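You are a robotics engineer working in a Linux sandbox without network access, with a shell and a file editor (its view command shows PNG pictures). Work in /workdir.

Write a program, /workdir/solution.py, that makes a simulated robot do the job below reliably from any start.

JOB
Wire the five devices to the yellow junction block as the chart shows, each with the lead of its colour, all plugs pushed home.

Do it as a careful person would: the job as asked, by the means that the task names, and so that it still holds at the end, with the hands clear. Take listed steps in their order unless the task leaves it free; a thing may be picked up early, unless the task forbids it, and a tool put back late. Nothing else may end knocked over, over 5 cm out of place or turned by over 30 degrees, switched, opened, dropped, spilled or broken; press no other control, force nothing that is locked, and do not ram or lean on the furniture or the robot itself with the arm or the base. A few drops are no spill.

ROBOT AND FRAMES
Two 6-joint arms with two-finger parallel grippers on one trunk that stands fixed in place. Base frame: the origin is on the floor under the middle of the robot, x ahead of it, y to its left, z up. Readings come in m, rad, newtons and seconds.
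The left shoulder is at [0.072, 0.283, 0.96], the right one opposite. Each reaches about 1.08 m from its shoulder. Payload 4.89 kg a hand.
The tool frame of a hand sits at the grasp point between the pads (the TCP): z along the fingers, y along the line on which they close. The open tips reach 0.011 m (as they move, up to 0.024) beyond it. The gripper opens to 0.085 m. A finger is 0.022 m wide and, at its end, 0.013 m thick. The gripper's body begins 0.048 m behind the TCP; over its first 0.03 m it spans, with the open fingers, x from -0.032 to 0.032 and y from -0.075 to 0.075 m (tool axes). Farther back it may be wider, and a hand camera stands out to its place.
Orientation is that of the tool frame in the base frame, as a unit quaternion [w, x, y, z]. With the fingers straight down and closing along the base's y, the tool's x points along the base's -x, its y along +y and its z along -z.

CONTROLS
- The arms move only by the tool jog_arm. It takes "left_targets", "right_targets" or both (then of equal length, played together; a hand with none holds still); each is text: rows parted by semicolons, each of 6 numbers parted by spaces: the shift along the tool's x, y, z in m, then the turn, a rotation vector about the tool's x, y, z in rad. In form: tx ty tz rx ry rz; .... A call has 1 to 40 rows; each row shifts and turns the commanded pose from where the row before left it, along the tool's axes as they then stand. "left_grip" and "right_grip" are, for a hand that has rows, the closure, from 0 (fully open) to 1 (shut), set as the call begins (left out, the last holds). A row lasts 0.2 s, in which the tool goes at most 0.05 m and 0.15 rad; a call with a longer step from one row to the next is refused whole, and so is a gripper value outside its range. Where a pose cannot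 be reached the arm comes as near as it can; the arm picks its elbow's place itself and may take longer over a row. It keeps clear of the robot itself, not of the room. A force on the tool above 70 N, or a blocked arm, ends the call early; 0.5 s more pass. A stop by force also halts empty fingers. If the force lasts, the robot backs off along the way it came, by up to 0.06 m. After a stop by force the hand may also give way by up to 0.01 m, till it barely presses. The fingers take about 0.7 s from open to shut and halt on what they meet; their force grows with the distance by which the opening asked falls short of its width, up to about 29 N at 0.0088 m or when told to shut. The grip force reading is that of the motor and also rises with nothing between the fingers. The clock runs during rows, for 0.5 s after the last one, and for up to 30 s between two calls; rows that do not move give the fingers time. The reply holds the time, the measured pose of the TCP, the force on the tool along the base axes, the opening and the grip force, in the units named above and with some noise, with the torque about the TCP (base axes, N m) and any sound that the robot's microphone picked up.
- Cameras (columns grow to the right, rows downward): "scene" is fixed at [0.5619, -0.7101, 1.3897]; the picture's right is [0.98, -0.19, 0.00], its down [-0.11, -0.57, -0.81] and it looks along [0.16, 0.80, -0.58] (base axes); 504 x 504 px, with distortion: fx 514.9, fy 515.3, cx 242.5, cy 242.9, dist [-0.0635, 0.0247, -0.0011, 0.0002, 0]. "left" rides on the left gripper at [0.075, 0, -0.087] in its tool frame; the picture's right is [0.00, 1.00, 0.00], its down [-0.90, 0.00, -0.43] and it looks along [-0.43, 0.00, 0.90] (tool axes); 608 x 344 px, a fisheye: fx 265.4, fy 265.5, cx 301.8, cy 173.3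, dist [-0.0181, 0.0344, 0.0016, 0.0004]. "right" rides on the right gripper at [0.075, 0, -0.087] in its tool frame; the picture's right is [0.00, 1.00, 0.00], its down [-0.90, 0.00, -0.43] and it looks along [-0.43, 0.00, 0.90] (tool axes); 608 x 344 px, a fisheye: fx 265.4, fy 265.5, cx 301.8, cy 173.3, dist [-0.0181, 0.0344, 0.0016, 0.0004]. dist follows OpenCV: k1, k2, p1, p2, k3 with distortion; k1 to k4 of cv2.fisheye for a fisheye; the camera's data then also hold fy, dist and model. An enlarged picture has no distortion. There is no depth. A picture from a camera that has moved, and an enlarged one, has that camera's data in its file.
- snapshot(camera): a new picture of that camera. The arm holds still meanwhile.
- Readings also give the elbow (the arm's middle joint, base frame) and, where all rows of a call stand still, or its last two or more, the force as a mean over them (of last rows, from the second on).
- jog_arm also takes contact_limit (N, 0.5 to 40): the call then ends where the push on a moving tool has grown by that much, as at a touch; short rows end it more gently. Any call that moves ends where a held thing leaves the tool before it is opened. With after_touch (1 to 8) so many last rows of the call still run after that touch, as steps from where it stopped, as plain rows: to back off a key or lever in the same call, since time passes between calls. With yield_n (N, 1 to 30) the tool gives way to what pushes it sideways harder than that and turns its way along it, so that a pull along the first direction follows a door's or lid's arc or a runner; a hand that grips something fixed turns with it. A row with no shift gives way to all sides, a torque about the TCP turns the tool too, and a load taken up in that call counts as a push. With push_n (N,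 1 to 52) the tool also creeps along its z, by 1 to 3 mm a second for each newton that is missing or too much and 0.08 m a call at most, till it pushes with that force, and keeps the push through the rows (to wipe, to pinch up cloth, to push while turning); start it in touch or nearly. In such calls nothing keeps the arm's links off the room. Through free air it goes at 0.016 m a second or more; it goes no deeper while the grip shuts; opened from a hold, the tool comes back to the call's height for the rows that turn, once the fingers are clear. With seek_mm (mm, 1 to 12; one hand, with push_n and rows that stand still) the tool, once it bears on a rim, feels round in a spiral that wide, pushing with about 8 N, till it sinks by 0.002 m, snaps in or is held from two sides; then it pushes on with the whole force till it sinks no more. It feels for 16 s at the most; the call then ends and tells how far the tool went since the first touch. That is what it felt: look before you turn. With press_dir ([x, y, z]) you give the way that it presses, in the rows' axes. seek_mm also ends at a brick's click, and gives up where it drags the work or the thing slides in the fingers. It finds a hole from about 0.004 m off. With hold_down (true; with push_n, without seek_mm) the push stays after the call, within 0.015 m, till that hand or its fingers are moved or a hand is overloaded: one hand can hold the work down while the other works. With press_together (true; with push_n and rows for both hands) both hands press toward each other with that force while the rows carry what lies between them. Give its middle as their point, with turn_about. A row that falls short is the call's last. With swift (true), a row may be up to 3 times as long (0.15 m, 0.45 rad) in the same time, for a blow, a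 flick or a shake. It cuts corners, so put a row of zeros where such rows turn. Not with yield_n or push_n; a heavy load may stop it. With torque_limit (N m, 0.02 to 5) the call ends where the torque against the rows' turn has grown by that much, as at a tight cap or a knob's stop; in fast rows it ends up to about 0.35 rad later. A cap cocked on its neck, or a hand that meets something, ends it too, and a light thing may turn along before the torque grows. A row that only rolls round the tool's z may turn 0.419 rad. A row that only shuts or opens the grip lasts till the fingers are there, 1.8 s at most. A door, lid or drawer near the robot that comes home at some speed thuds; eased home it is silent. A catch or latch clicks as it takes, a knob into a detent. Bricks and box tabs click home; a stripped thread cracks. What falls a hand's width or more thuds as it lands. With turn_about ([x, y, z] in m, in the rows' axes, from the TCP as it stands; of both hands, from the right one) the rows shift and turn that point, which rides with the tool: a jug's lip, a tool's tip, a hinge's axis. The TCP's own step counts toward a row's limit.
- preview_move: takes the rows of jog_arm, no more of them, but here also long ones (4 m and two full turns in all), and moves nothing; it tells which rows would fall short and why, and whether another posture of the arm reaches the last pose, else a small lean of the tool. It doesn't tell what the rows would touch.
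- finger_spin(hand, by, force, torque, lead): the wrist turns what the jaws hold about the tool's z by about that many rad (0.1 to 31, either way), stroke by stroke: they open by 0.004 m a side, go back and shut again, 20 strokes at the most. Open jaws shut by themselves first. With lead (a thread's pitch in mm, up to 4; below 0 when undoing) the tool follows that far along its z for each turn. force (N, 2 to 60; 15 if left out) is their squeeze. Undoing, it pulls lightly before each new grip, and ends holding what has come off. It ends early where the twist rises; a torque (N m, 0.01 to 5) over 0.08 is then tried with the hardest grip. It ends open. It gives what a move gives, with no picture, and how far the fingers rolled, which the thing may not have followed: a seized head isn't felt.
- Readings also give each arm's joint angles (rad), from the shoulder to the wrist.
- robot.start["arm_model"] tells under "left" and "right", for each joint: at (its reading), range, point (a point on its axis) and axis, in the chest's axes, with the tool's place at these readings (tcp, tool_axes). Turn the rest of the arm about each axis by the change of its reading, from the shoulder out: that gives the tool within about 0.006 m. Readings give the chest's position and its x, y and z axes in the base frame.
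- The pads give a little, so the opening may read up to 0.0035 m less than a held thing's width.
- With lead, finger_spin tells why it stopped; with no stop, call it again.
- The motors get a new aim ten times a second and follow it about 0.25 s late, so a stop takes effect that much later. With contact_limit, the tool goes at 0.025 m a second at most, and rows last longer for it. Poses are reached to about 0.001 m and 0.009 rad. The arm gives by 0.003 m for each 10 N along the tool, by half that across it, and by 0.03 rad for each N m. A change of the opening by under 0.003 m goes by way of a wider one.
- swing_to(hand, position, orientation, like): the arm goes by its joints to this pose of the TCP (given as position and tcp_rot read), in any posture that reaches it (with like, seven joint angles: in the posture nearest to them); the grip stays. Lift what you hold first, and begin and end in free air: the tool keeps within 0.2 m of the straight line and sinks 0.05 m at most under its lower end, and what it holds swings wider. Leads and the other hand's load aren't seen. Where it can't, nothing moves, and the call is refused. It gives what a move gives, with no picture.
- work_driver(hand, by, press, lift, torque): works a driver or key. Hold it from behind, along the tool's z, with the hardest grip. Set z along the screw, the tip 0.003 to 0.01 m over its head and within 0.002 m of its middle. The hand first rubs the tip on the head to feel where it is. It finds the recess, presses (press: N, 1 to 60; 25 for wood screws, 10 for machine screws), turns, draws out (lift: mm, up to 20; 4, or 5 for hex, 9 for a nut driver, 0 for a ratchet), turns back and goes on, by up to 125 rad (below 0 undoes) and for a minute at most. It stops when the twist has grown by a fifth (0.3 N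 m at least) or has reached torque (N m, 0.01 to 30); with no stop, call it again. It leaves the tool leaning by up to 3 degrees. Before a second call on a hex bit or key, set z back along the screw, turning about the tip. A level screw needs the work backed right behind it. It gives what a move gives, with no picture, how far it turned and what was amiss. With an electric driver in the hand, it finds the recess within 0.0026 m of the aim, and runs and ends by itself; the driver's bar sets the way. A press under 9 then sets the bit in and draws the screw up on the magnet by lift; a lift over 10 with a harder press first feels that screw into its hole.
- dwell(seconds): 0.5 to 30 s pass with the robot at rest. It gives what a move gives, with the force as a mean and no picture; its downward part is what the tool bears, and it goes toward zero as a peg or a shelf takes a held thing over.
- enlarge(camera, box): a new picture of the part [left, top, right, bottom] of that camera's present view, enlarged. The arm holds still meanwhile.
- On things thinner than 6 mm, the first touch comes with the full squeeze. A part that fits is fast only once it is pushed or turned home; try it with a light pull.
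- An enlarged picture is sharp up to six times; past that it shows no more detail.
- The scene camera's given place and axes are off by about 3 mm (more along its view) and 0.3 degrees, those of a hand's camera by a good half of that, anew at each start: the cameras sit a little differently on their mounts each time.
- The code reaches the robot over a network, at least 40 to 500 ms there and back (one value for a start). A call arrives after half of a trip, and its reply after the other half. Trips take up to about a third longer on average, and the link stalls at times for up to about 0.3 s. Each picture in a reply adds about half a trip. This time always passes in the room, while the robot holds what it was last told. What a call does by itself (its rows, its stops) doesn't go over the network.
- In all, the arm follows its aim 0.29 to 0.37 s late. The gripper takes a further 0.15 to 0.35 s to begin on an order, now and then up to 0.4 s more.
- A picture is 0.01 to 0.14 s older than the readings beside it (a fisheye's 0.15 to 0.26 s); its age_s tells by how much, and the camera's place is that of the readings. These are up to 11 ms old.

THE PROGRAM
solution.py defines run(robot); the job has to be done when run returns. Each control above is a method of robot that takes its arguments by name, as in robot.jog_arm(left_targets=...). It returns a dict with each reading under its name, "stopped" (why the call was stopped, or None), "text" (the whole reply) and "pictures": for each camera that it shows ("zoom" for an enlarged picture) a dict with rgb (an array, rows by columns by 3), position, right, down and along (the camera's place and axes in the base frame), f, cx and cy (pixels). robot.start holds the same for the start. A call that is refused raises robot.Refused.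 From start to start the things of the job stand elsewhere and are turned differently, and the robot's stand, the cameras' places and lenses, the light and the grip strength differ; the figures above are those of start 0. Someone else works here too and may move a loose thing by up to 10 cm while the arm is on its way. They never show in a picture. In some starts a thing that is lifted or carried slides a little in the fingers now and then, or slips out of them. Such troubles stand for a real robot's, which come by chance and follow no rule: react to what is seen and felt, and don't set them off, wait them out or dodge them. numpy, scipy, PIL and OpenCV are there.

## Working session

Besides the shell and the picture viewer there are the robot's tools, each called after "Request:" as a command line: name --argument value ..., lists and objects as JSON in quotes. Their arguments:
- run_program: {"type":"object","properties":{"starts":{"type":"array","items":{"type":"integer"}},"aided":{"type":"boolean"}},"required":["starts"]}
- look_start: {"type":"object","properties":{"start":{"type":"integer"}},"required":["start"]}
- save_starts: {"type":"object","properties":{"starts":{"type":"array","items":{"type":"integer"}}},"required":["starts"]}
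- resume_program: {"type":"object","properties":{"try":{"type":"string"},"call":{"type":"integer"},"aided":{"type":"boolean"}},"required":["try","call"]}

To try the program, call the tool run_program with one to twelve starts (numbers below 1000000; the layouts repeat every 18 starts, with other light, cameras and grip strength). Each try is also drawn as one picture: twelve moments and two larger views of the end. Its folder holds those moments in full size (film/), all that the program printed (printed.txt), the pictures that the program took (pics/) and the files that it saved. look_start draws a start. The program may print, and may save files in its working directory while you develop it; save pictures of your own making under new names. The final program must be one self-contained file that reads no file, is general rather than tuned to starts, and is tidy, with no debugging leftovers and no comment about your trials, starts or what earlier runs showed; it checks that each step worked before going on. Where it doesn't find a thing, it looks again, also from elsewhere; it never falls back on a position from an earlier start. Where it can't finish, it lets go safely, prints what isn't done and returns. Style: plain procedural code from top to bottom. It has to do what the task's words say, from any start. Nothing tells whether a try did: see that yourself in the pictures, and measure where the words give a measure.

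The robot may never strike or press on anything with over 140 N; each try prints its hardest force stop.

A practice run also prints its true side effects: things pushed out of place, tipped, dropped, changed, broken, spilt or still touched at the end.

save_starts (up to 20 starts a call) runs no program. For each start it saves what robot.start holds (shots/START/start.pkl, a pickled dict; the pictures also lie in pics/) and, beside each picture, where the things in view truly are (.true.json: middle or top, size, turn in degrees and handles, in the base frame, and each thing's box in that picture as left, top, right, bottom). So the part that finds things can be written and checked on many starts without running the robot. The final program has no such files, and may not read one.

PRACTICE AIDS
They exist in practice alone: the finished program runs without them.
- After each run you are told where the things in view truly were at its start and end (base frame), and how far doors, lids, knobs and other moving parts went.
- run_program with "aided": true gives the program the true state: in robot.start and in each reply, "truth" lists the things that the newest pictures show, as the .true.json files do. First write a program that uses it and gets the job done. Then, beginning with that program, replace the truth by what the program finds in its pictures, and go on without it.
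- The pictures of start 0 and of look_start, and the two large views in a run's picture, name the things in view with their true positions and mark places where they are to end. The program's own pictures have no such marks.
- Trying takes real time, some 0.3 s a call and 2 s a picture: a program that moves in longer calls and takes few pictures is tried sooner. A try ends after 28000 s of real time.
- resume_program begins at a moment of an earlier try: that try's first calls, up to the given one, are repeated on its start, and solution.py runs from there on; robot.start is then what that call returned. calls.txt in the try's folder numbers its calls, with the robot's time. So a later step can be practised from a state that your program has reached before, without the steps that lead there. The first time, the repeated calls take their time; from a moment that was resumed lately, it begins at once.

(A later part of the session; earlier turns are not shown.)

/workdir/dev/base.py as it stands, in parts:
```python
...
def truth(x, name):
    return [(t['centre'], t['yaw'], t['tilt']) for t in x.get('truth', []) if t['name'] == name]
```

```bash
cd /workdir && cat src/80_run* src/dev_spy.py build.sh
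```

```text
# ---------------------------------------------------------------- the plan

def socket_place(job, name):
    return job.sockets['left'][name]


def span(job, colour):
    return sorted(to_left(job, socket_place(job, name)) for name in CHART[colour])


def order_of_work(job, loose):
    """(colour, side): the lead with the shortest span, then those on its left and those on its right, from the inside outward."""
    lying = sorted(CHART, key=lambda colour: np.mean([to_left(job, plug.centre) for plug in loose[colour]] or span(job, colour)))
    first = lying.index(min(CHART, key=lambda colour: np.ptp(span(job, colour))))
    return [(lying[first], 0)] + [(colour, 1) for colour in lying[first + 1:]] + [(colour, -1) for colour in lying[:first][::-1]]


def outward(job, plug, side):
    return side * to_left(job, plug.centre)


def note_crossings(job, order, loose):
    """Find out for neighbouring leads that overlap whether the inner one lies on the outer one."""
    for side in (-1, 1):
        leads = [colour for colour, own_side in order if own_side in (0, side) and len(loose[colour]) == 2]
        for inner, outer in zip(leads, leads[1:]):
            last = max(outward(job, plug, side) for plug in loose[inner])
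            first = min(outward(job, plug, side) for plug in loose[outer])
            if first < last + 0.04 and (inner, outer) not in job.lies_on:
                job.lies_on[inner, outer] = lies_on(job, inner, outer, side * (first + last) / 2)


def wanted_row(job, order, loose, side):
    """The loose plugs on one side as they are to lie, from the inside outward.

    That is lead after lead, except that no plug is lifted past a lead that lies on its own: the two would hook.
    """
    row = []
    for colour in (colour for colour, own_side in order if own_side in (0, side)):
        plugs = sorted(loose[colour], key=lambda plug: outward(job, plug, side))
        pinned = row and plugs and job.lies_on.get((row[-1].colour, colour))
        if pinned and outward(job, plugs[0], side) < outward(job, row[-1], side) + 0.03:
            row.insert(-1, plugs.pop(0))
        row += plugs
    return row


def plug_in_the_way(job, order, loose, current):
    """The outermost plug that has to move out, lest the leads before it cover it: (plug, where to, side) or None."""
    colours = [colour for colour, _ in order]
    for side in (1, -1):
        found, place, moving = None, -np.inf, False
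        for plug in wanted_row(job, order, loose, side):
            covered = [side * s for colour in colours[:colours.index(plug.colour)] for s in span(job, colour)]
            limit = max([place, *covered]) + 0.04
            place = outward(job, plug, side)
            waiting = plug.colour != current and len(open_sockets(job, plug.colour)) == 2
            moving = (waiting or moving) and job.moves[plug.colour] < 6 and place < limit < 0.48
            if moving:
                place = limit + 0.022
                found = plug, side * place, side
        if found:
            return found
    return None


def next_connection(job, colour, plugs):
    """The plug and socket to join next: a short way that neither drags nor covers the lead's other plug."""
    def cost(choice):
        plug, name = choice
        start, end = to_left(job, plug.centre), to_left(job, socket_place(job, name))
        total = abs(end - start) + min(plug_trouble(job, plug), 100) / 400
        total += 0.1 * times_among(plug, job.not_taken) + max(0.75 - plug.score, 0)
        for other in plugs:
            if other is not plug:
                toward = np.sign(to_left(job, other.centre) - start)
                total += 3 * max(np.linalg.norm(other.centre - mat_point(job, end, COLLAR_END)) - LEAD_REACH, 0)
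                total += 0.5 * (toward * (to_left(job, other.centre) - end) < 0.04)
                total += 0.15 * (toward * (np.mean(span(job, colour)) - end) < 0)
        return total
    return min(((plug, name) for plug in plugs for name in open_sockets(job, colour)), key=cost)


def tether(job, colour):
    """Where the lead's other plug is seated, if it is."""
    return next((job.seated[name].centre for name in CHART[colour] if name in job.seated), None)


def make_room(job, views, plug, wanted, side):
    """Move a waiting plug outward. True if the hand got hold of it."""
    spot = bare_spot(job, views, wanted, side, tether(job, plug.colour))
    SAY('park', plug.colour, '%.2f>%.2f' % (to_left(job, plug.centre), to_left(job, spot)))  # DEV
    job.moves[plug.colour] += 1
    hold = pick_up(job, choose_hand(job, plug, spot), plug)
    if hold:
        lay_down(job, hold, spot)
    return hold is not None


def connect(job, views, plug, name):
    """Put a plug in its socket, or else lay it where it is easier to take. True if the hand got hold of it."""
    SAY('join', plug.colour, '%.2f' % to_left(job, plug.centre), name)  # DEV
    job.tries[plug.colour] += 1
    hold = pick_up(job, choose_hand(job, plug, socket_place(job, name)), plug)
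    if hold and (hold.behind or hold.backward or not plug_in(job, hold, name)):
        SAY('  relay', hold.behind, hold.backward, holds(job, hold))  # DEV
        lay_down(job, hold, bare_spot(job, views, to_left(job, job.aim[hold.hand][0]), tether=tether(job, plug.colour)))
    if hold is None:
        job.not_taken.append(plug)
    return hold is not None


def lead_in_turn(job, order):
    return next((colour for colour, _ in order if open_sockets(job, colour) and job.tries[colour] < 20), None)


def wire_up(job):
    views = look_over_mat(job, 0)
    order = order_of_work(job, loose_plugs(job, views, 0.55))
    LOG('order', order)  # DEV
    feel_table(job, views)
    while colour := lead_in_turn(job, order):
        views = look_over_mat(job, job.misses_in_row)
        patient = job.misses_in_row < 2
        loose = loose_plugs(job, views, 0.55 if patient else 0.42)
        LOG('\nt=%.0f' % job.reply['time'], colour, {c[0]: [CHECK(job, p, True) for p in v] for c, v in loose.items()})  # DEV
        note_crossings(job, order, loose)
        if len(loose[colour]) < (len(open_sockets(job, colour)) if patient else 1):
            SAY('  not seen', colour)  # DEV
            job.tries[colour] += 1
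            got_hold = False
        elif in_the_way := plug_in_the_way(job, order, loose, colour):
            got_hold = make_room(job, views, *in_the_way)
        else:
            got_hold = connect(job, views, *next_connection(job, colour, loose[colour]))
        SAY('  no hold') if not got_hold else None  # DEV
        job.misses_in_row = 0 if got_hold else job.misses_in_row + 1
        if not lead_in_turn(job, order):
            press_all_home(job)
        if job.pop_heard:
            press_all_home(job)


def run(robot):
    robot = SPY(robot)  # DEV
    job = SimpleNamespace(robot=robot, reply=robot.start, aim={hand: tool_pose(robot.start, hand) for hand in SIDE}, last_picture={},
                          sockets={}, seated={}, lies_on={}, pop_heard=False, not_there=[], not_taken=[], misses=[], misses_in_row=0,
                          moves=dict.fromkeys(CHART, 0), tries=dict.fromkeys(CHART, 0))
    try:
        block = locate_block(job)
        if block is not None and survey_sockets(job, block):
            wire_up(job)
        else:
            print('The block and its sockets were not found.')
    except robot.Refused as refusal:
        print('The robot refused a call:', refusal)
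        for hand in SIDE:
            set_grip(job, hand, GRIP_PLUG)
            ease(job, hand, shifted(job, hand, 0.1 * UP))
    move(job, {hand: [rest_pose(hand)] for hand in SIDE})
    undone = ['%s lead to %s' % (colour, name) for colour, names in CHART.items() for name in names if name not in job.seated]
    print('Not done: ' + ', '.join(undone) + '.' if undone else 'All five devices are wired.')


import json, re, time
np.set_printoptions(precision=4, suppress=True, linewidth=250)
def LOG(*a):
    with open('log.txt', 'a') as f: print(*a, file=f)
def SAY(*a):
    LOG('>>>', *a)
    with open('say.txt', 'a') as f: print('%.0f' % SPY.now, *a, file=f)
class SPY:
    now = 0; truth = []; n = 0
    def __init__(s, robot): s.r = robot; s.start = robot.start; s.Refused = robot.Refused
    def __getattr__(s, name):
        def call(**kw):
            x = getattr(s.r, name)(**kw); SPY.n += 1
            if 'time' in x: SPY.now = x['time']
            if x.get('pictures'):
                SPY.truth = x.get('truth', [])
                with open('truth.jsonl', 'a') as f: print(json.dumps([SPY.n, name, kw, SPY.truth, {k: np.array(v).tolist() for k, v in getattr(s, 'last', {}).items() if k.endswith(('position', 'rot', 'width'))}]), file=f)
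            if name == 'jog_arm':
                s.last = x
                hs = [h for h in SIDE if h + '_targets' in kw]
                extra = ' '.join(l for l in x['text'].split('\n') if not l.startswith(('left', 'right', 'chest', 'time')))
                if len(hs) == 1 or x['stopped'] or extra:
                    h = hs[0]
                    LOG('  #%d %.1f' % (SPY.n, x['time']), h[0], np.array(x[h + '_position']), 'F', x[h + '_force'], 'w', x[h + '_width'],
                        *[k for k in ('contact_limit', 'seek_mm') if k in kw], (x['stopped'] or '')[:150], extra[:200])
            return x
        return call
def CHECK(job, p, short=False):
    T = [t for t in SPY.truth if t['name'] == p.colour + ' plug']
    out = '%.3f/%.3f/%d s%.2f' % (to_left(job, p.centre), before_face(job, p.centre), np.degrees(p.yaw), p.score)
    if T:
        t = min(T, key=lambda t: np.linalg.norm(t['centre'] - p.centre)); e = (p.centre - t['centre']) * 1000
        dy = np.degrees(wrap(p.yaw - np.radians(t['yaw'] + 90)))
        if not short or np.linalg.norm(e) > 8: out += ' err %.1f %.1f %.1f yaw %.0f tilt %d' % (*e, dy, t['tilt'])
    return out
def CHECK_HELD(job, hold, centre, axis):
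    p, R = tool_pose(job.reply, hold.hand)
    out = 'slide %s pitch %.1f' % (np.round((centre - p - R @ hold.centre) * 1000, 1), np.degrees(np.arcsin(axis[2])))
    T = [t for t in SPY.truth if t['name'] == hold.colour + ' plug']
    if T:
        t = min(T, key=lambda t: np.linalg.norm(t['centre'] - centre))
        out += ' err %s tilt %d' % (np.round((centre - t['centre']) * 1000, 1), t['tilt'])
    return out
#!/bin/bash
# ./build.sh dev|final [out]
cd /workdir; out=${2:-solution.py}
if [ "$1" = dev ]; then cat src/[1-9]*.py src/dev_spy.py > $out; else cat src/[1-9]*.py | grep -v '# DEV$' > $out; fi
python3 -m py_compile $out && wc -l $out
```

```bash
cd /workdir && cat runs/014_start85/say.txt | head -80; ls runs/014_start85; cat dev/key.sh; cat dev/at.py
```

```text
41   stack white red 15.25 3
41 park green 0.38>0.45
69   no hold
72 park green 0.38>0.44
108 park green 0.30>0.39
147 park red 0.15>0.33
189 park red 0.11>0.21
230 join blue -0.15 beacon
258   no hold
262 join blue -0.06 port 5
306 join blue -0.17 beacon
350 join white 0.04 port 4
397 park red 0.25>0.33
438 park white 0.08>0.27
465   no hold
468 park white 0.08>0.27
513 park white 0.20>0.27
551 park white 0.21>0.27
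583   no hold
586 park white 0.17>0.27
628 park white 0.21>0.27
667 park red 0.06>0.23
711 join white 0.17 buzzer
738   relay 0.0 False True
754 join white 0.13 buzzer
796 join red 0.25 port 1
814   no hold
818 join red 0.29 light barrier
860 join red 0.16 port 1
866   no hold
870   not seen red
870   no hold
874 join red 0.10 port 1
880   no hold
884 join red 0.16 port 1
890   no hold
894 park green 0.39>0.45
932 park green 0.46>0.51
966 join red 0.16 port 1
972   no hold
976   not seen red
976   no hold
980 join red 0.27 port 1
986   no hold
991 join red 0.12 port 1
997   no hold
1001 join red 0.28 port 1
1006   no hold
1010 join red 0.16 port 1
1016   no hold
1020 park green 0.44>0.49
1058 join red 0.16 port 1
1064   no hold
1068   not seen red
1068   no hold
1072 join red 0.23 port 1
1079   no hold
1083 join red 0.21 port 1
1088   no hold
1092 join red 0.20 port 1
1097   no hold
1102 join red 0.18 port 1
1107   no hold
1111 join red 0.14 port 1
1116   no hold
1121 join red 0.25 port 1
1127   no hold
1132 join green 0.49 stop valve
1150   relay 0.036 False True
1168 join green 0.45 stop valve
1218 join green 0.45 port 3
1279 join yellow -0.21 air sensor
1319 join yellow -0.31 port 2
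1370   press port 3
1406   press buzzer
1438   press stop valve
1471   press light barrier
1503   press air sensor
1537   press beacon
1571   press port 5
calls.txt
film
film.png
log.txt
pics
printed.txt
say.txt
solution.py
truth.jsonl
#!/bin/bash
# key lines of a log, one step a line
grep -v '^t=\|^$' $1/log.txt | sed -E 's/stopped in row [0-9]+ \((left|right) hand\): /STOP:/g; s/the force on the tool changed by as much as was asked.*/touch/; s/it sank and bears again.*(the (left|right) tool went since the first touch: )/went/; s/it sank and bears again[^[]*$/sank/' | grep -v '^  #.*w 0.0[0-9]*  *\(contact_limit\)\? *$' | grep -v '^sites \[(-15, 0.0)\]' | tr '\n' '|' | sed 's/>>>/\n>>>/g; s/  */ /g' | cut -c1-${2:-700}
"""at.py run t0 t1 out [kinds] : sheet of the pictures taken between two times"""
import sys,glob,os,json,cv2,numpy as np
def pictures(run):
    d='/workdir/runs/'+run
    calls=[l.split() for l in open(d+'/calls.txt')]
    shots=[(int(c[0]),float(c[1])) for c in calls if len(c)>3 and c[3] in('snapshot','enlarge')]
    fs=sorted([f for f in glob.glob(d+'/pics/*.png') if not os.path.basename(f).startswith('000')],key=lambda f:int(os.path.basename(f).split('_')[0]))
    return [(n,t,f) for (n,t),f in zip(shots,fs)],len(shots),len(fs)
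if __name__=='__main__':
    P,a,b=pictures(sys.argv[1]); print(a,b)
    kinds=sys.argv[5].split(',') if len(sys.argv)>5 else ['left','right','zoom']
    ims=[]
    for n,t,f in P:
        if float(sys.argv[2])<=t<=float(sys.argv[3]) and any(k in f.split('/')[-1] for k in kinds):
            im=cv2.imread(f); s=min(608/im.shape[1],344/im.shape[0]); im=cv2.resize(im,None,fx=s,fy=s,interpolation=cv2.INTER_AREA)
            cv2.putText(im,'%s #%d t%.0f'%(os.path.basename(f)[:-4],n,t),(3,15),0,0.5,(0,255,255),1); ims.append(im)
    rows=[[]]
    for im in ims:
        if sum(i.shape[1] for i in rows[-1])+im.shape[1]>1830: rows.append([])
        rows[-1].append(im)
    out=np.zeros((344*len(rows),1830,3),np.uint8)
    for r,row in enumerate(rows):
        x=0
        for im in row: out[r*344:r*344+im.shape[0],x:x+im.shape[1]]=im[:344]; x+=im.shape[1]
    cv2.imwrite(sys.argv[4],out); print(out.shape)
```

```bash
cd /workdir && dev/key.sh runs/014_start85 330 | head -40
```

```text
housings [29, 72, 129, 191]|housings [31, 73, 124, 195]|order [('blue', 0), ('white', 1), ('red', 1), ('green', 1), ('yellow', -1)]| #13 29.4 l [0.7766 0.316 0.7662] F [0.4, -0.2, 0.3] w 0.0001 contact_limit STOP:touch|table 0.74 0.7399 [0.4, -0.2, 0.3] STOP:touch|
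>>> stack white red 15.25 3|
>>> park green 0.38>0.45|look green 0.382/0.099/5 s0.93 err -3.6 -1.3 0.7 yaw -1 tilt 90|last 0.384/0.096/6 s0.88 err -1.4 0.3 0.7 yaw -0 tilt 90|height 6.1 miss 0.6| #26 58.7 l [0.7299 0.3447 0.8222] F [0.1, 0.0, -0.1] w 0.0 contact_limit STOP:the held thing left the tool; the commanded pose is now the measured one STOP:the hel
>>> no hold|
>>> park green 0.38>0.44|look green 0.382/0.099/5 s0.93 err -1.6 -2.8 0.7 yaw -0 tilt 90|sites [(25, 0.0), (7, 0.036), (8, 0.041), (9, 0.046), (10, 0.051), (11, 0.056), (12, 0.061), (13, 0.066), (14, 0.071), (15, 0.076), (16, 0.081), (17, 0.086)]|
>>> park green 0.30>0.39|look green 0.295/0.087/-19 s0.92 err -2.5 -0.5 0.7 yaw -0 tilt 90|last 0.295/0.084/-19 s0.86 err 0.0 -1.0 0.7 yaw -0 tilt 90|height 6.0 miss 0.4|
>>> park red 0.15>0.33|look red 0.148/0.153/15 s0.93 err 0.5 0.0 0.7 yaw -0 tilt 90|sites [(93, 0.0), (96, 0.036), (92, 0.041), (90, 0.046), (87, 0.051), (88, 0.056), (92, 0.061), (104, 0.066), (113, 0.071), (101, 0.076), (86, 0.081), (67, 0.086)]|
>>> park red 0.11>0.21|look red 0.113/0.164/-57 s0.94 err -1.7 0.5 0.7 yaw 0 tilt 90|sites [(-2, 0.0)]|last 0.111/0.162/-57 s0.88 err -0.5 -2.0 0.7 yaw 0 tilt 90|height 4.8 miss 0.4|
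>>> join blue -0.15 beacon|look blue -0.152/0.102/0 s0.93 err 0.7 -1.3 0.7 yaw 0 tilt 90|last -0.152/0.100/0 s0.88 err 2.5 -2.0 0.7 yaw 0 tilt 90|height 4.5 miss 0.4| #89 248.2 r [ 0.726 -0.1896 0.8046] F [-0.2, 0.3, 0.4] w 0.0 contact_limit STOP:the held thing left the tool; the commanded pose is now the measured one STOP:the h
>>> no hold|
>>> join blue -0.06 port 5|look blue -0.061/0.100/0 s0.93 err 1.0 -0.5 0.7 yaw 0 tilt 90|last -0.061/0.100/0 s0.88 err 1.2 -0.7 0.7 yaw 1 tilt 90|height 0.8 miss 0.1|held slide [ 0.4 -1.6 -0.9] pitch 0.1 err [ 0.9 -0.9 -0.5] tilt 89 score 0.49|marks [([0.0, -0.1], 0.57), ([-14.0, 0.8], 0.3)]| #106 297.4 r [ 0.8149 -0.1158 0.805 
>>> join blue -0.17 beacon|look blue -0.167/0.092/-20 s0.93 err -0.6 -0.1 -0.3 yaw 0 tilt 90|last -0.168/0.092/-20 s0.87 err 0.2 -0.8 -0.3 yaw 0 tilt 90|height 2.4 miss 0.1|held slide [ 0.1 -1.6 -0.6] pitch 0.5 err [-0.2 -1.8 -0.8] tilt 90 score 0.52|marks [([-0.7, -0.1], 0.55), ([-7.9, -9.2], 0.33)]| #122 340.7 r [ 0.812 -0.181
>>> join white 0.04 port 4|look white 0.041/0.106/-59 s0.87 err -0.9 -1.2 0.7 yaw 1 tilt 90|last 0.039/0.105/-60 s0.80 err -0.1 -3.4 0.7 yaw 0 tilt 90|height 4.2 miss 0.2|held slide [-1.3 -1.6 -0.3] pitch 2.8 err [-0.3 -1.8 0. ] tilt 93 score 0.55|marks [([-0.8, -0.9], 0.59), ([7.5, -9.5], 0.25)]| #138 387.8 r [ 0.8174 -0.0745 0
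>>> park red 0.25>0.33|look red 0.252/0.147/43 s0.94 err -2.7 -0.8 0.7 yaw -1 tilt 90|last 0.253/0.145/44 s0.88 err -0.5 0.7 0.7 yaw 0 tilt 90|height 4.4 miss 0.7|
>>> park white 0.08>0.27|look white 0.085/0.025/-2 s0.90 err -3.2 -1.5 0.7 yaw -0 tilt 90|last 0.085/0.020/0 s0.87 err 1.9 -1.2 0.7 yaw 1 tilt 90|height 11.7 miss 0.4| #163 456.2 l [0.8001 0.0479 0.7722] F [-1.9, -0.2, -0.8] w 0.013 contact_limit STOP:touch|
>>> no hold|
>>> park white 0.08>0.27|look white 0.083/0.024/-2 s0.90 err -2.5 -1.2 -0.3 yaw -1 tilt 88|sites [(25, 0.0), (7, 0.036), (8, 0.041), (9, 0.046), (10, 0.051), (11, 0.056), (12, 0.061), (13, 0.066), (14, 0.071), (15, 0.076)]| #176 497.0 l [0.7288 0.2287 0.8496] F [0.8, -4.1, -1.3] w 0.0035 contact_limit STOP:touch|
>>> park white 0.20>0.27|look white 0.198/0.079/-2 s0.91 err -2.0 -1.5 0.7 yaw -0 tilt 90|last 0.199/0.077/-1 s0.88 err -0.3 -0.5 0.7 yaw 0 tilt 90|height 4.0 miss 0.5| #190 540.7 l [0.7667 0.2303 0.7684] F [-0.1, -1.1, 0.6] w 0.013 contact_limit STOP:touch|
>>> park white 0.21>0.27|look white 0.208/0.060/-5 s0.89 err -3.6 -1.5 0.7 yaw 0 tilt 90|last 0.209/0.056/-5 s0.88 err 1.0 -0.7 0.7 yaw 0 tilt 90|height 10.4 miss 0.8| #202 572.0 l [0.7676 0.1757 0.8276] F [0.0, -0.1, 0.2] w 0.0002 contact_limit STOP:the held thing left the tool; the commanded pose is now the measured one STOP:t
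>>> no hold|
>>> park white 0.17>0.27|look white 0.166/0.052/-30 s0.86 err -1.9 -1.2 0.7 yaw 0 tilt 90|last 0.168/0.049/-30 s0.88 err 1.0 0.1 0.7 yaw 0 tilt 90|height 5.4 miss 1.3|
>>> park white 0.21>0.27|look white 0.214/0.063/-2 s0.90 err -2.6 0.5 0.7 yaw -0 tilt 90|sites [(25, 0.0), (7, 0.036), (8, 0.041), (9, 0.046), (24, 0.051)]| #228 651.4 l [0.732 0.232 0.8489] F [1.8, -4.6, -0.5] w 0.004 contact_limit STOP:touch|
>>> park red 0.06>0.23|look red 0.063/0.117/-52 s0.94 err -1.9 -0.5 0.7 yaw -0 tilt 90|last 0.062/0.115/-51 s0.88 err -0.1 -1.3 0.7 yaw 0 tilt 90|height 2.3 miss 0.7| #239 682.0 l [0.7148 0.0371 0.7658] F [1.0, -0.1, 0.1] w 0.0246 contact_limit STOP:touch|
>>> join white 0.17 buzzer|look white 0.172/0.131/-10 s0.89 err -1.1 -0.6 0.7 yaw 0 tilt 90|sites [(112, 0.0)]|last 0.171/0.129/-9 s0.87 err 0.9 -2.0 0.7 yaw 1 tilt 90|height 6.0 miss 0.4| #252 724.8 l [0.6971 0.1349 0.7703] F [0.6, -0.6, 1.5] w 0.0249 contact_limit STOP:touch|held slide [2.5 0.8 0.7] pitch 17.5 err [ 1.9 -0.4 -
>>> relay 0.0 False True| #257 743.7 l [0.7513 0.1079 0.7704] F [0.4, 0.4, 0.3] w 0.013 contact_limit STOP:touch|
>>> join white 0.13 buzzer|look white 0.136/0.082/-24 s0.80 err -1.8 -2.0 0.7 yaw 1 tilt 90|last 0.136/0.079/-24 s0.81 err 0.6 -1.1 0.7 yaw 1 tilt 90|height 3.1 miss 1.0|held slide [ 1.2 -0.8 2.2] pitch -2.1 err [ 0.2 -0.9 0.8] tilt 90 score 0.40|marks [([1.3, 2.2], 0.62), ([-14.1, -7.7], 0.25)]| #273 786.7 l [0.8112 0.1106 0.80
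>>> join red 0.25 port 1|look red 0.252/0.013/72 s0.92 err -0.9 -1.4 -5.3 yaw -30 tilt 70|sites [(288, 0.0), (254, 0.036), (252, 0.041), (248, 0.046), (246, 0.051), (245, 0.056), (242, 0.061), (239, 0.066), (237, 0.071), (233, 0.076), (229, 0.081), (224, 0.086)]| #282 809.1 l [0.8014 0.1204 0.8205] F [-1.2, 1.0, -2.1] w 0.0134 c
>>> no hold|
>>> join red 0.29 light barrier|look red 0.282/0.092/68 s0.95 err -1.8 -2.3 -0.3 yaw 0 tilt 90|last 0.285/0.091/67 s0.87 err -0.7 0.5 -0.3 yaw -0 tilt 90|height 3.6 miss 0.6|held slide [ 0. -1.3 0. ] pitch 0.4 err [-2.1 -0.5 1.8] tilt 90 score 0.45|marks [([2.3, 2.1], 0.62), ([-11.3, -13.5], 0.28)]| #298 850.7 l [0.8105 0.2493 0
>>> join red 0.16 port 1|look red None|
>>> no hold|
>>> not seen red|
>>> no hold|
>>> join red 0.10 port 1|look red None|
>>> no hold|
>>> join red 0.16 port 1|look red None|
>>> no hold|
>>> park green 0.39>0.45|look green 0.393/0.101/0 s0.92 err -2.0 -0.5 0.7 yaw -0 tilt 90|sites [(25, 0.0), (7, 0.036), (8, 0.041), (9, 0.046), (10, 0.051), (11, 0.056), (12, 0.061), (13, 0.066), (14, 0.071), (15, 0.076), (16, 0.081), (17, 0.086)]|
>>> park green 0.46>0.51|look green 0.459/0.079/-29 s0.92 err -3.7 0.5 0.7 yaw -0 tilt 90|sites [(218, 0.0), (7, 0.036), (8, 0.041), (9, 0.046), (10, 0.051), (11, 0.056), (12, 0.061), (13, 0.066), (14, 0.071), (15, 0.076), (16, 0.081), (17, 0.086)]|
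>>> join red 0.16 port 1|look red None|
```

```bash
cd /workdir && python3 dev/at.py 014_start85 30 400 /tmp/a.png left && python3 dev/at.py 014_start85 390 880 /tmp/b.png left
```

```text
176 176
(1376, 1830, 3)
176 176
(1720, 1830, 3)
```

View /tmp/a.png

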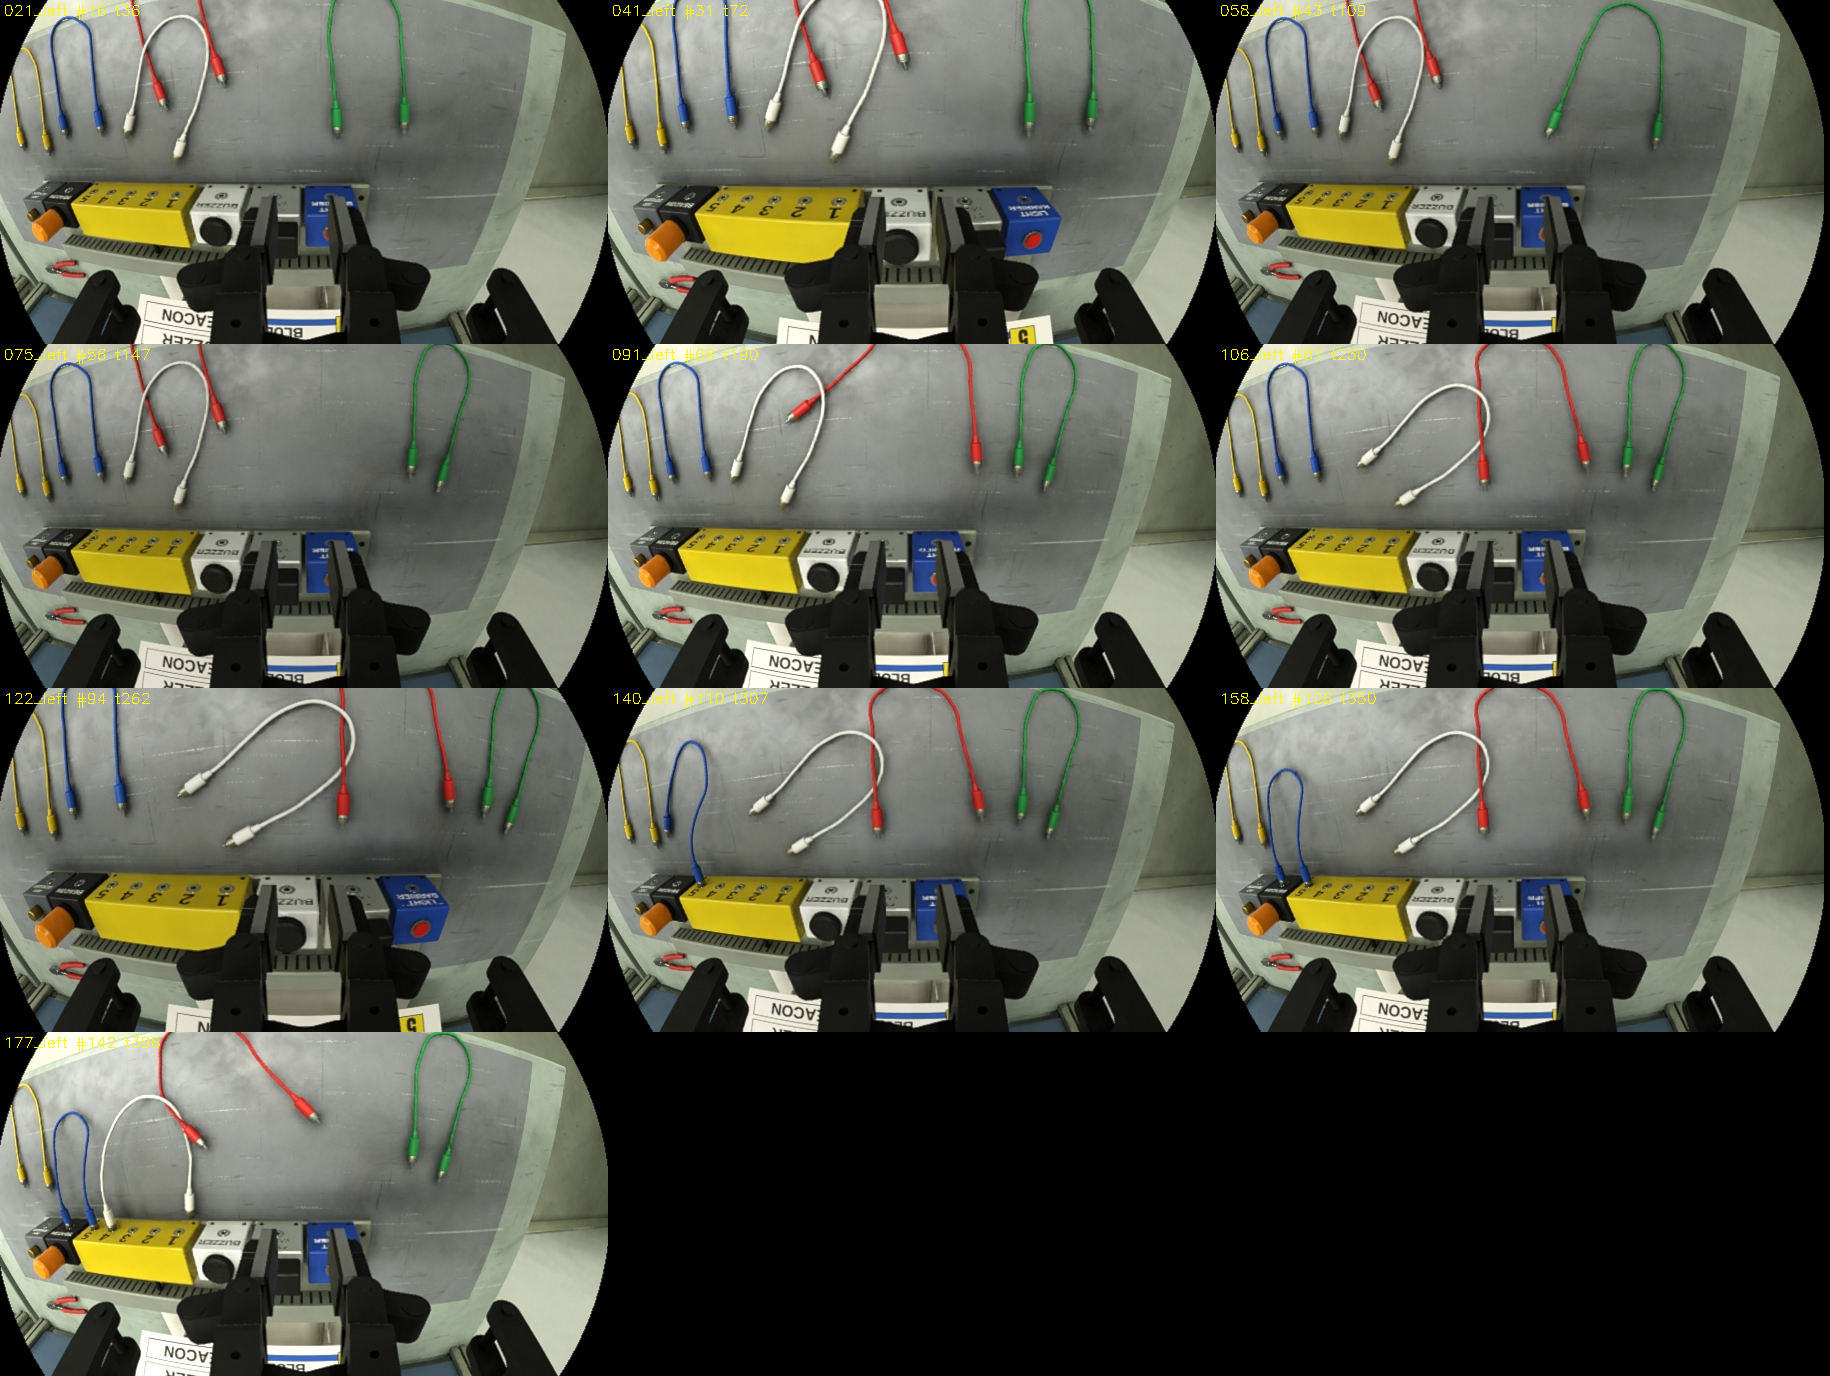

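View /tmp/b.png

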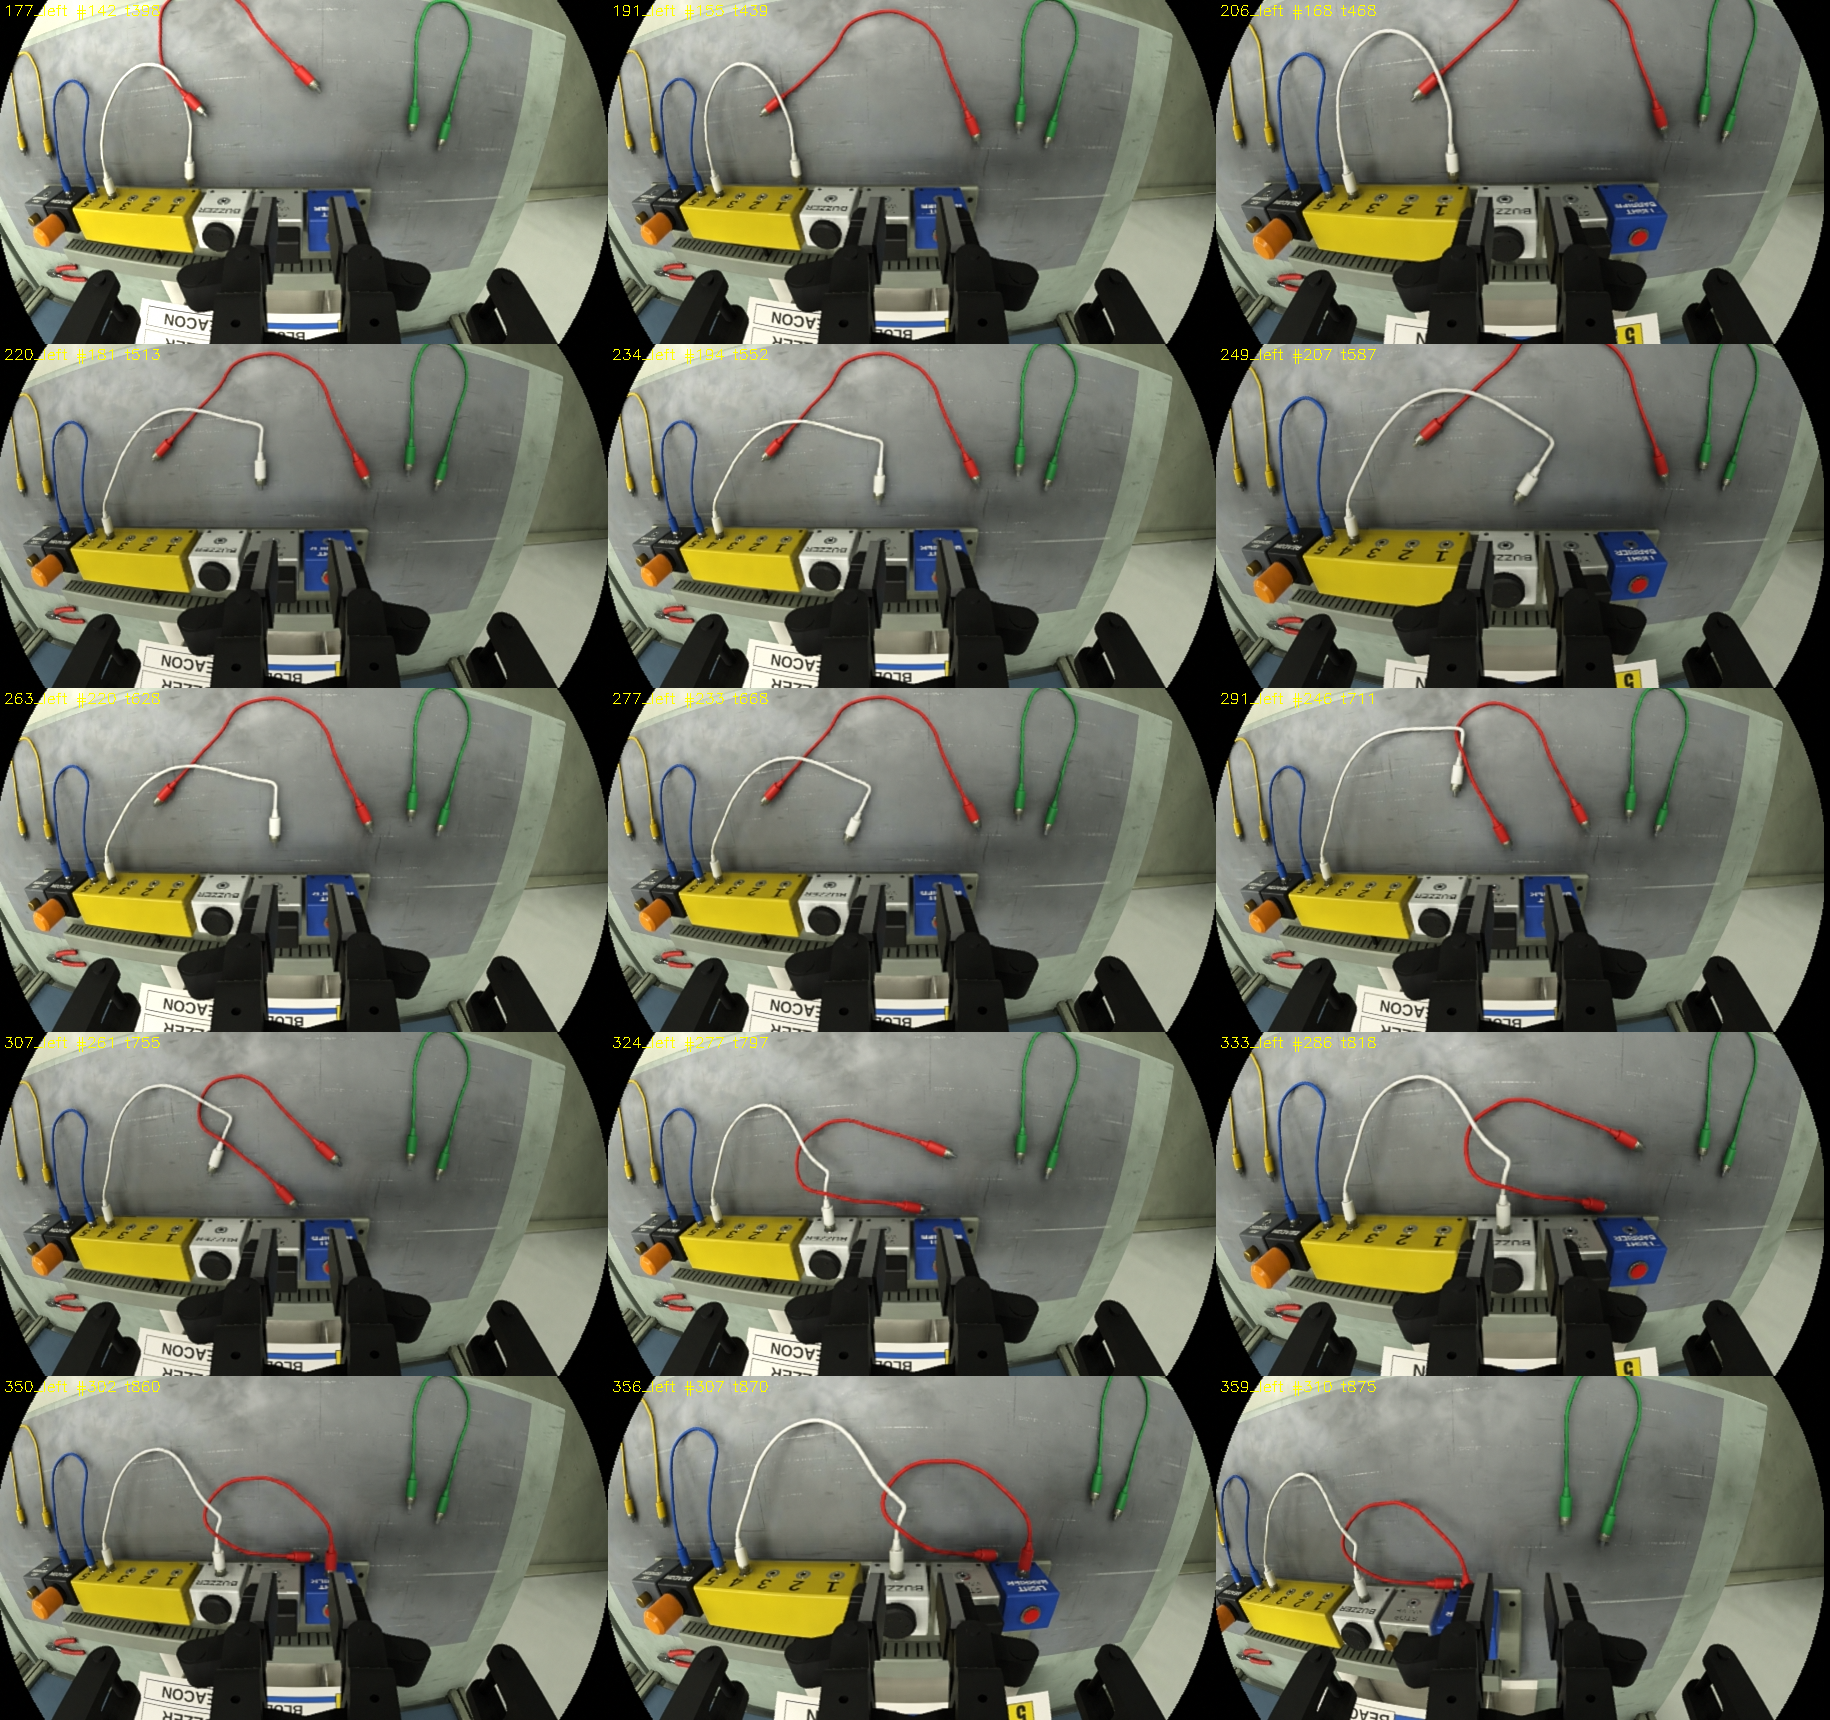

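```bash
cd /workdir && cat dev/lib.py dev/ed.py; python3 - <<'E'
import json
T=json.loads(open('/workdir/runs/014_start85/truth.jsonl').readlines()[3])
for t in T[3]: print(t)
E
```

```text
import glob,json,os,time,sys,pickle
sys.path.insert(0,'/workdir/dev')
for _f in sorted(glob.glob('/workdir/src/[1-9]*.py')): exec(compile(''.join(l if not l.rstrip().endswith('# DEV') else '\n' for l in open(_f)),_f,'exec'))
from at import pictures
np.set_printoptions(precision=3,suppress=True,linewidth=200)
def load_pic(f):
    p=json.load(open(f[:-4]+'.json')); p={k:(np.array(v) if isinstance(v,list) else v) for k,v in p.items()}
    p['rgb']=np.ascontiguousarray(cv2.imread(f)[:,:,::-1]); return p
def run_shots(run):
    """(call, time, file, truth, last readings)"""
    P,a,b=pictures(run); T={}
    for l in open('/workdir/runs/%s/truth.jsonl'%run):
        n,name,kw,t,last=json.loads(l); T[n]=(t,last)
    return [(n,t,f,*T.get(n,([],{}))) for n,t,f in P]
def fake_job(run):
    S=run_shots(run); blk=crossing([block_line(load_pic(s[2])) for s in S[:2]])[0]
    mid=np.array([0.84+0.05*round((blk[0]-0.873)/0.05),-0.035+0.05*round((blk[1]+0.035)/0.05),0.785])
    return SimpleNamespace(middle=mid,yaw=0.0,table=0.74,seated={},not_there=[],misses=[]),S
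def mat_views(job,S):
    """pairs of look-over views"""
    for a,b in zip(S[4:],S[5:]):
        if a[2].endswith('left.png') and b[2].endswith('right.png') and b[0]==a[0]+1:
            V=[]
            for s in (a,b):
                p=load_pic(s[2]); V.append(top_view(p,mat_point(job,to_left(job,p['position']),0.135,PLUG_RADIUS),(0.29,0.64),0.001)); V[-1].pic=p
            yield a[0],a[1],V,a[3]+b[3]
COL={'red':(255,0,0),'yellow':(255,255,0),'green':(0,255,0),'blue':(0,80,255),'white':(255,255,255)}
def paint(view):
    im=sum(view.layers[c][...,None]*np.array(v) for c,v in COL.items())+(1-view.seen)[...,None]*60
    return np.ascontiguousarray(im.clip(0,255).astype(np.uint8).transpose(1,0,2)[::-1,::-1,::-1])
RUNS=sorted(os.path.basename(os.path.dirname(f)) for f in glob.glob('/workdir/runs/*/truth.jsonl'))
def sub(f,a,b):
    s=open('/workdir/src/'+f).read(); assert s.count(a)==1,(f,a,s.count(a)); open('/workdir/src/'+f,'w').write(s.replace(a,b))
def cut(f,a,b,new):
    s=open('/workdir/src/'+f).read(); i=s.index(a); j=s.index(b,i) if b else len(s); open('/workdir/src/'+f,'w').write(s[:i]+new+s[j:])
{'name': 'green lead', 'centre': [0.642, 0.29, 0.743], 'corners': [[0.718, 0.344, 0.746], [0.587, 0.316, 0.742], [0.591, 0.257, 0.742], [0.728, 0.254, 0.746]], 'top_z': 0.746}
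{'name': 'green plug', 'centre': [0.742, 0.347, 0.746], 'size': [0.014, 0.014, 0.052], 'yaw': -83.0, 'tilt': 90, 'foot_top_z': [0.737, 0.756]}
{'name': 'green plug', 'centre': [0.752, 0.257, 0.746], 'size': [0.014, 0.014, 0.052], 'yaw': -83.0, 'tilt': 90, 'foot_top_z': [0.737, 0.756]}
{'name': 'red lead', 'centre': [0.596, 0.039, 0.743], 'corners': [[0.662, 0.105, 0.746], [0.544, 0.063, 0.741], [0.558, -0.009, 0.742], [0.686, 0.018, 0.746]], 'top_z': 0.746}
{'name': 'red plug', 'centre': [0.684, 0.111, 0.746], 'size': [0.014, 0.014, 0.052], 'yaw': -74.0, 'tilt': 90, 'foot_top_z': [0.737, 0.756]}
{'name': 'red plug', 'centre': [0.709, 0.025, 0.746], 'size': [0.014, 0.014, 0.052], 'yaw': -74.0, 'tilt': 90, 'foot_top_z': [0.737, 0.756]}
{'name': 'white lead', 'centre': [0.674, 0.047, 0.744], 'corners': [[0.637, 0.093, 0.743], [0.613, 0.04, 0.743], [0.726, -0.026, 0.746], [0.769, 0.053, 0.746]], 'top_z': 0.748}
{'name': 'white plug', 'centre': [0.79, 0.042, 0.746], 'size': [0.014, 0.014, 0.052], 'yaw': -118.0, 'tilt': 90, 'foot_top_z': [0.737, 0.756]}
{'name': 'white plug', 'centre': [0.747, -0.038, 0.746], 'size': [0.014, 0.014, 0.052], 'yaw': -118.0, 'tilt': 90, 'foot_top_z': [0.737, 0.756]}
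{'name': 'blue lead', 'centre': [0.632, -0.141, 0.743], 'corners': [[0.713, -0.097, 0.746], [0.589, -0.103, 0.742], [0.581, -0.178, 0.742], [0.712, -0.187, 0.746]], 'top_z': 0.746}
{'name': 'blue plug', 'centre': [0.737, -0.097, 0.746], 'size': [0.014, 0.014, 0.052], 'yaw': -91.0, 'tilt': 90, 'foot_top_z': [0.737, 0.756]}
{'name': 'blue plug', 'centre': [0.736, -0.187, 0.746], 'size': [0.014, 0.014, 0.052], 'yaw': -91.0, 'tilt': 90, 'foot_top_z': [0.737, 0.756]}
{'name': 'yellow lead', 'centre': [0.655, -0.281, 0.743], 'corners': [[0.599, -0.25, 0.742], [0.6, -0.305, 0.742], [0.73, -0.337, 0.746], [0.742, -0.248, 0.746]], 'top_z': 0.746}
{'name': 'yellow plug', 'centre': [0.765, -0.251, 0.746], 'size': [0.014, 0.014, 0.052], 'yaw': -98.0, 'tilt': 90, 'foot_top_z': [0.737, 0.756]}
{'name': 'yellow plug', 'centre': [0.753, -0.34, 0.746], 'size': [0.014, 0.014, 0.052], 'yaw': -98.0, 'tilt': 90, 'foot_top_z': [0.737, 0.756]}
{'name': 'wiring chart', 'centre': [1.133, 0.13, 0.908], 'size': [0.42, 0.193, 0.335], 'yaw': -90.0, 'tilt': 0, 'foot_top_z': [0.74, 1.075]}
```

```bash
cd /workdir && python3 dev/at.py 014_start74 30 830 /tmp/a.png right; dev/key.sh runs/014_start73 420 | grep -B1 'no hold'
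```

```text
94 94
(2408, 1830, 3)
>>> park red 0.19>0.41|look red 0.191/0.096/-36 s0.93 err 1.2 3.9 0.3 yaw 0 tilt 90|last 0.188/0.094/-36 s0.87 err 2.3 1.1 0.3 yaw 0 tilt 90|height 6.4 miss 0.3| #43 90.2 l [0.7846 0.2134 0.7978] F [0.9, -0.5, -0.6] w 0.0 contact_limit STOP:the held thing left the tool; the commanded pose is now the measured one STOP:the held thing left the tool; the commanded pose is now the measured one| #44 92.1 l [0.7835 0.2105 0
>>> no hold|
--
>>> join green 0.45 port 3|look green 0.450/0.089/59 s0.93 err -0.3 2.0 0.3 yaw 0 tilt 90|last 0.451/0.089/59 s0.89 err -1.1 3.0 0.3 yaw 0 tilt 90|height 1.6 miss 0.4| #244 603.6 l [0.7952 0.4594 0.8219] F [0.8, 0.5, -0.3] w 0.0003 contact_limit STOP:the held thing left the tool; the commanded pose is now the measured one STOP:the held thing left the tool; the commanded pose is now the measured one|
>>> no hold|
```

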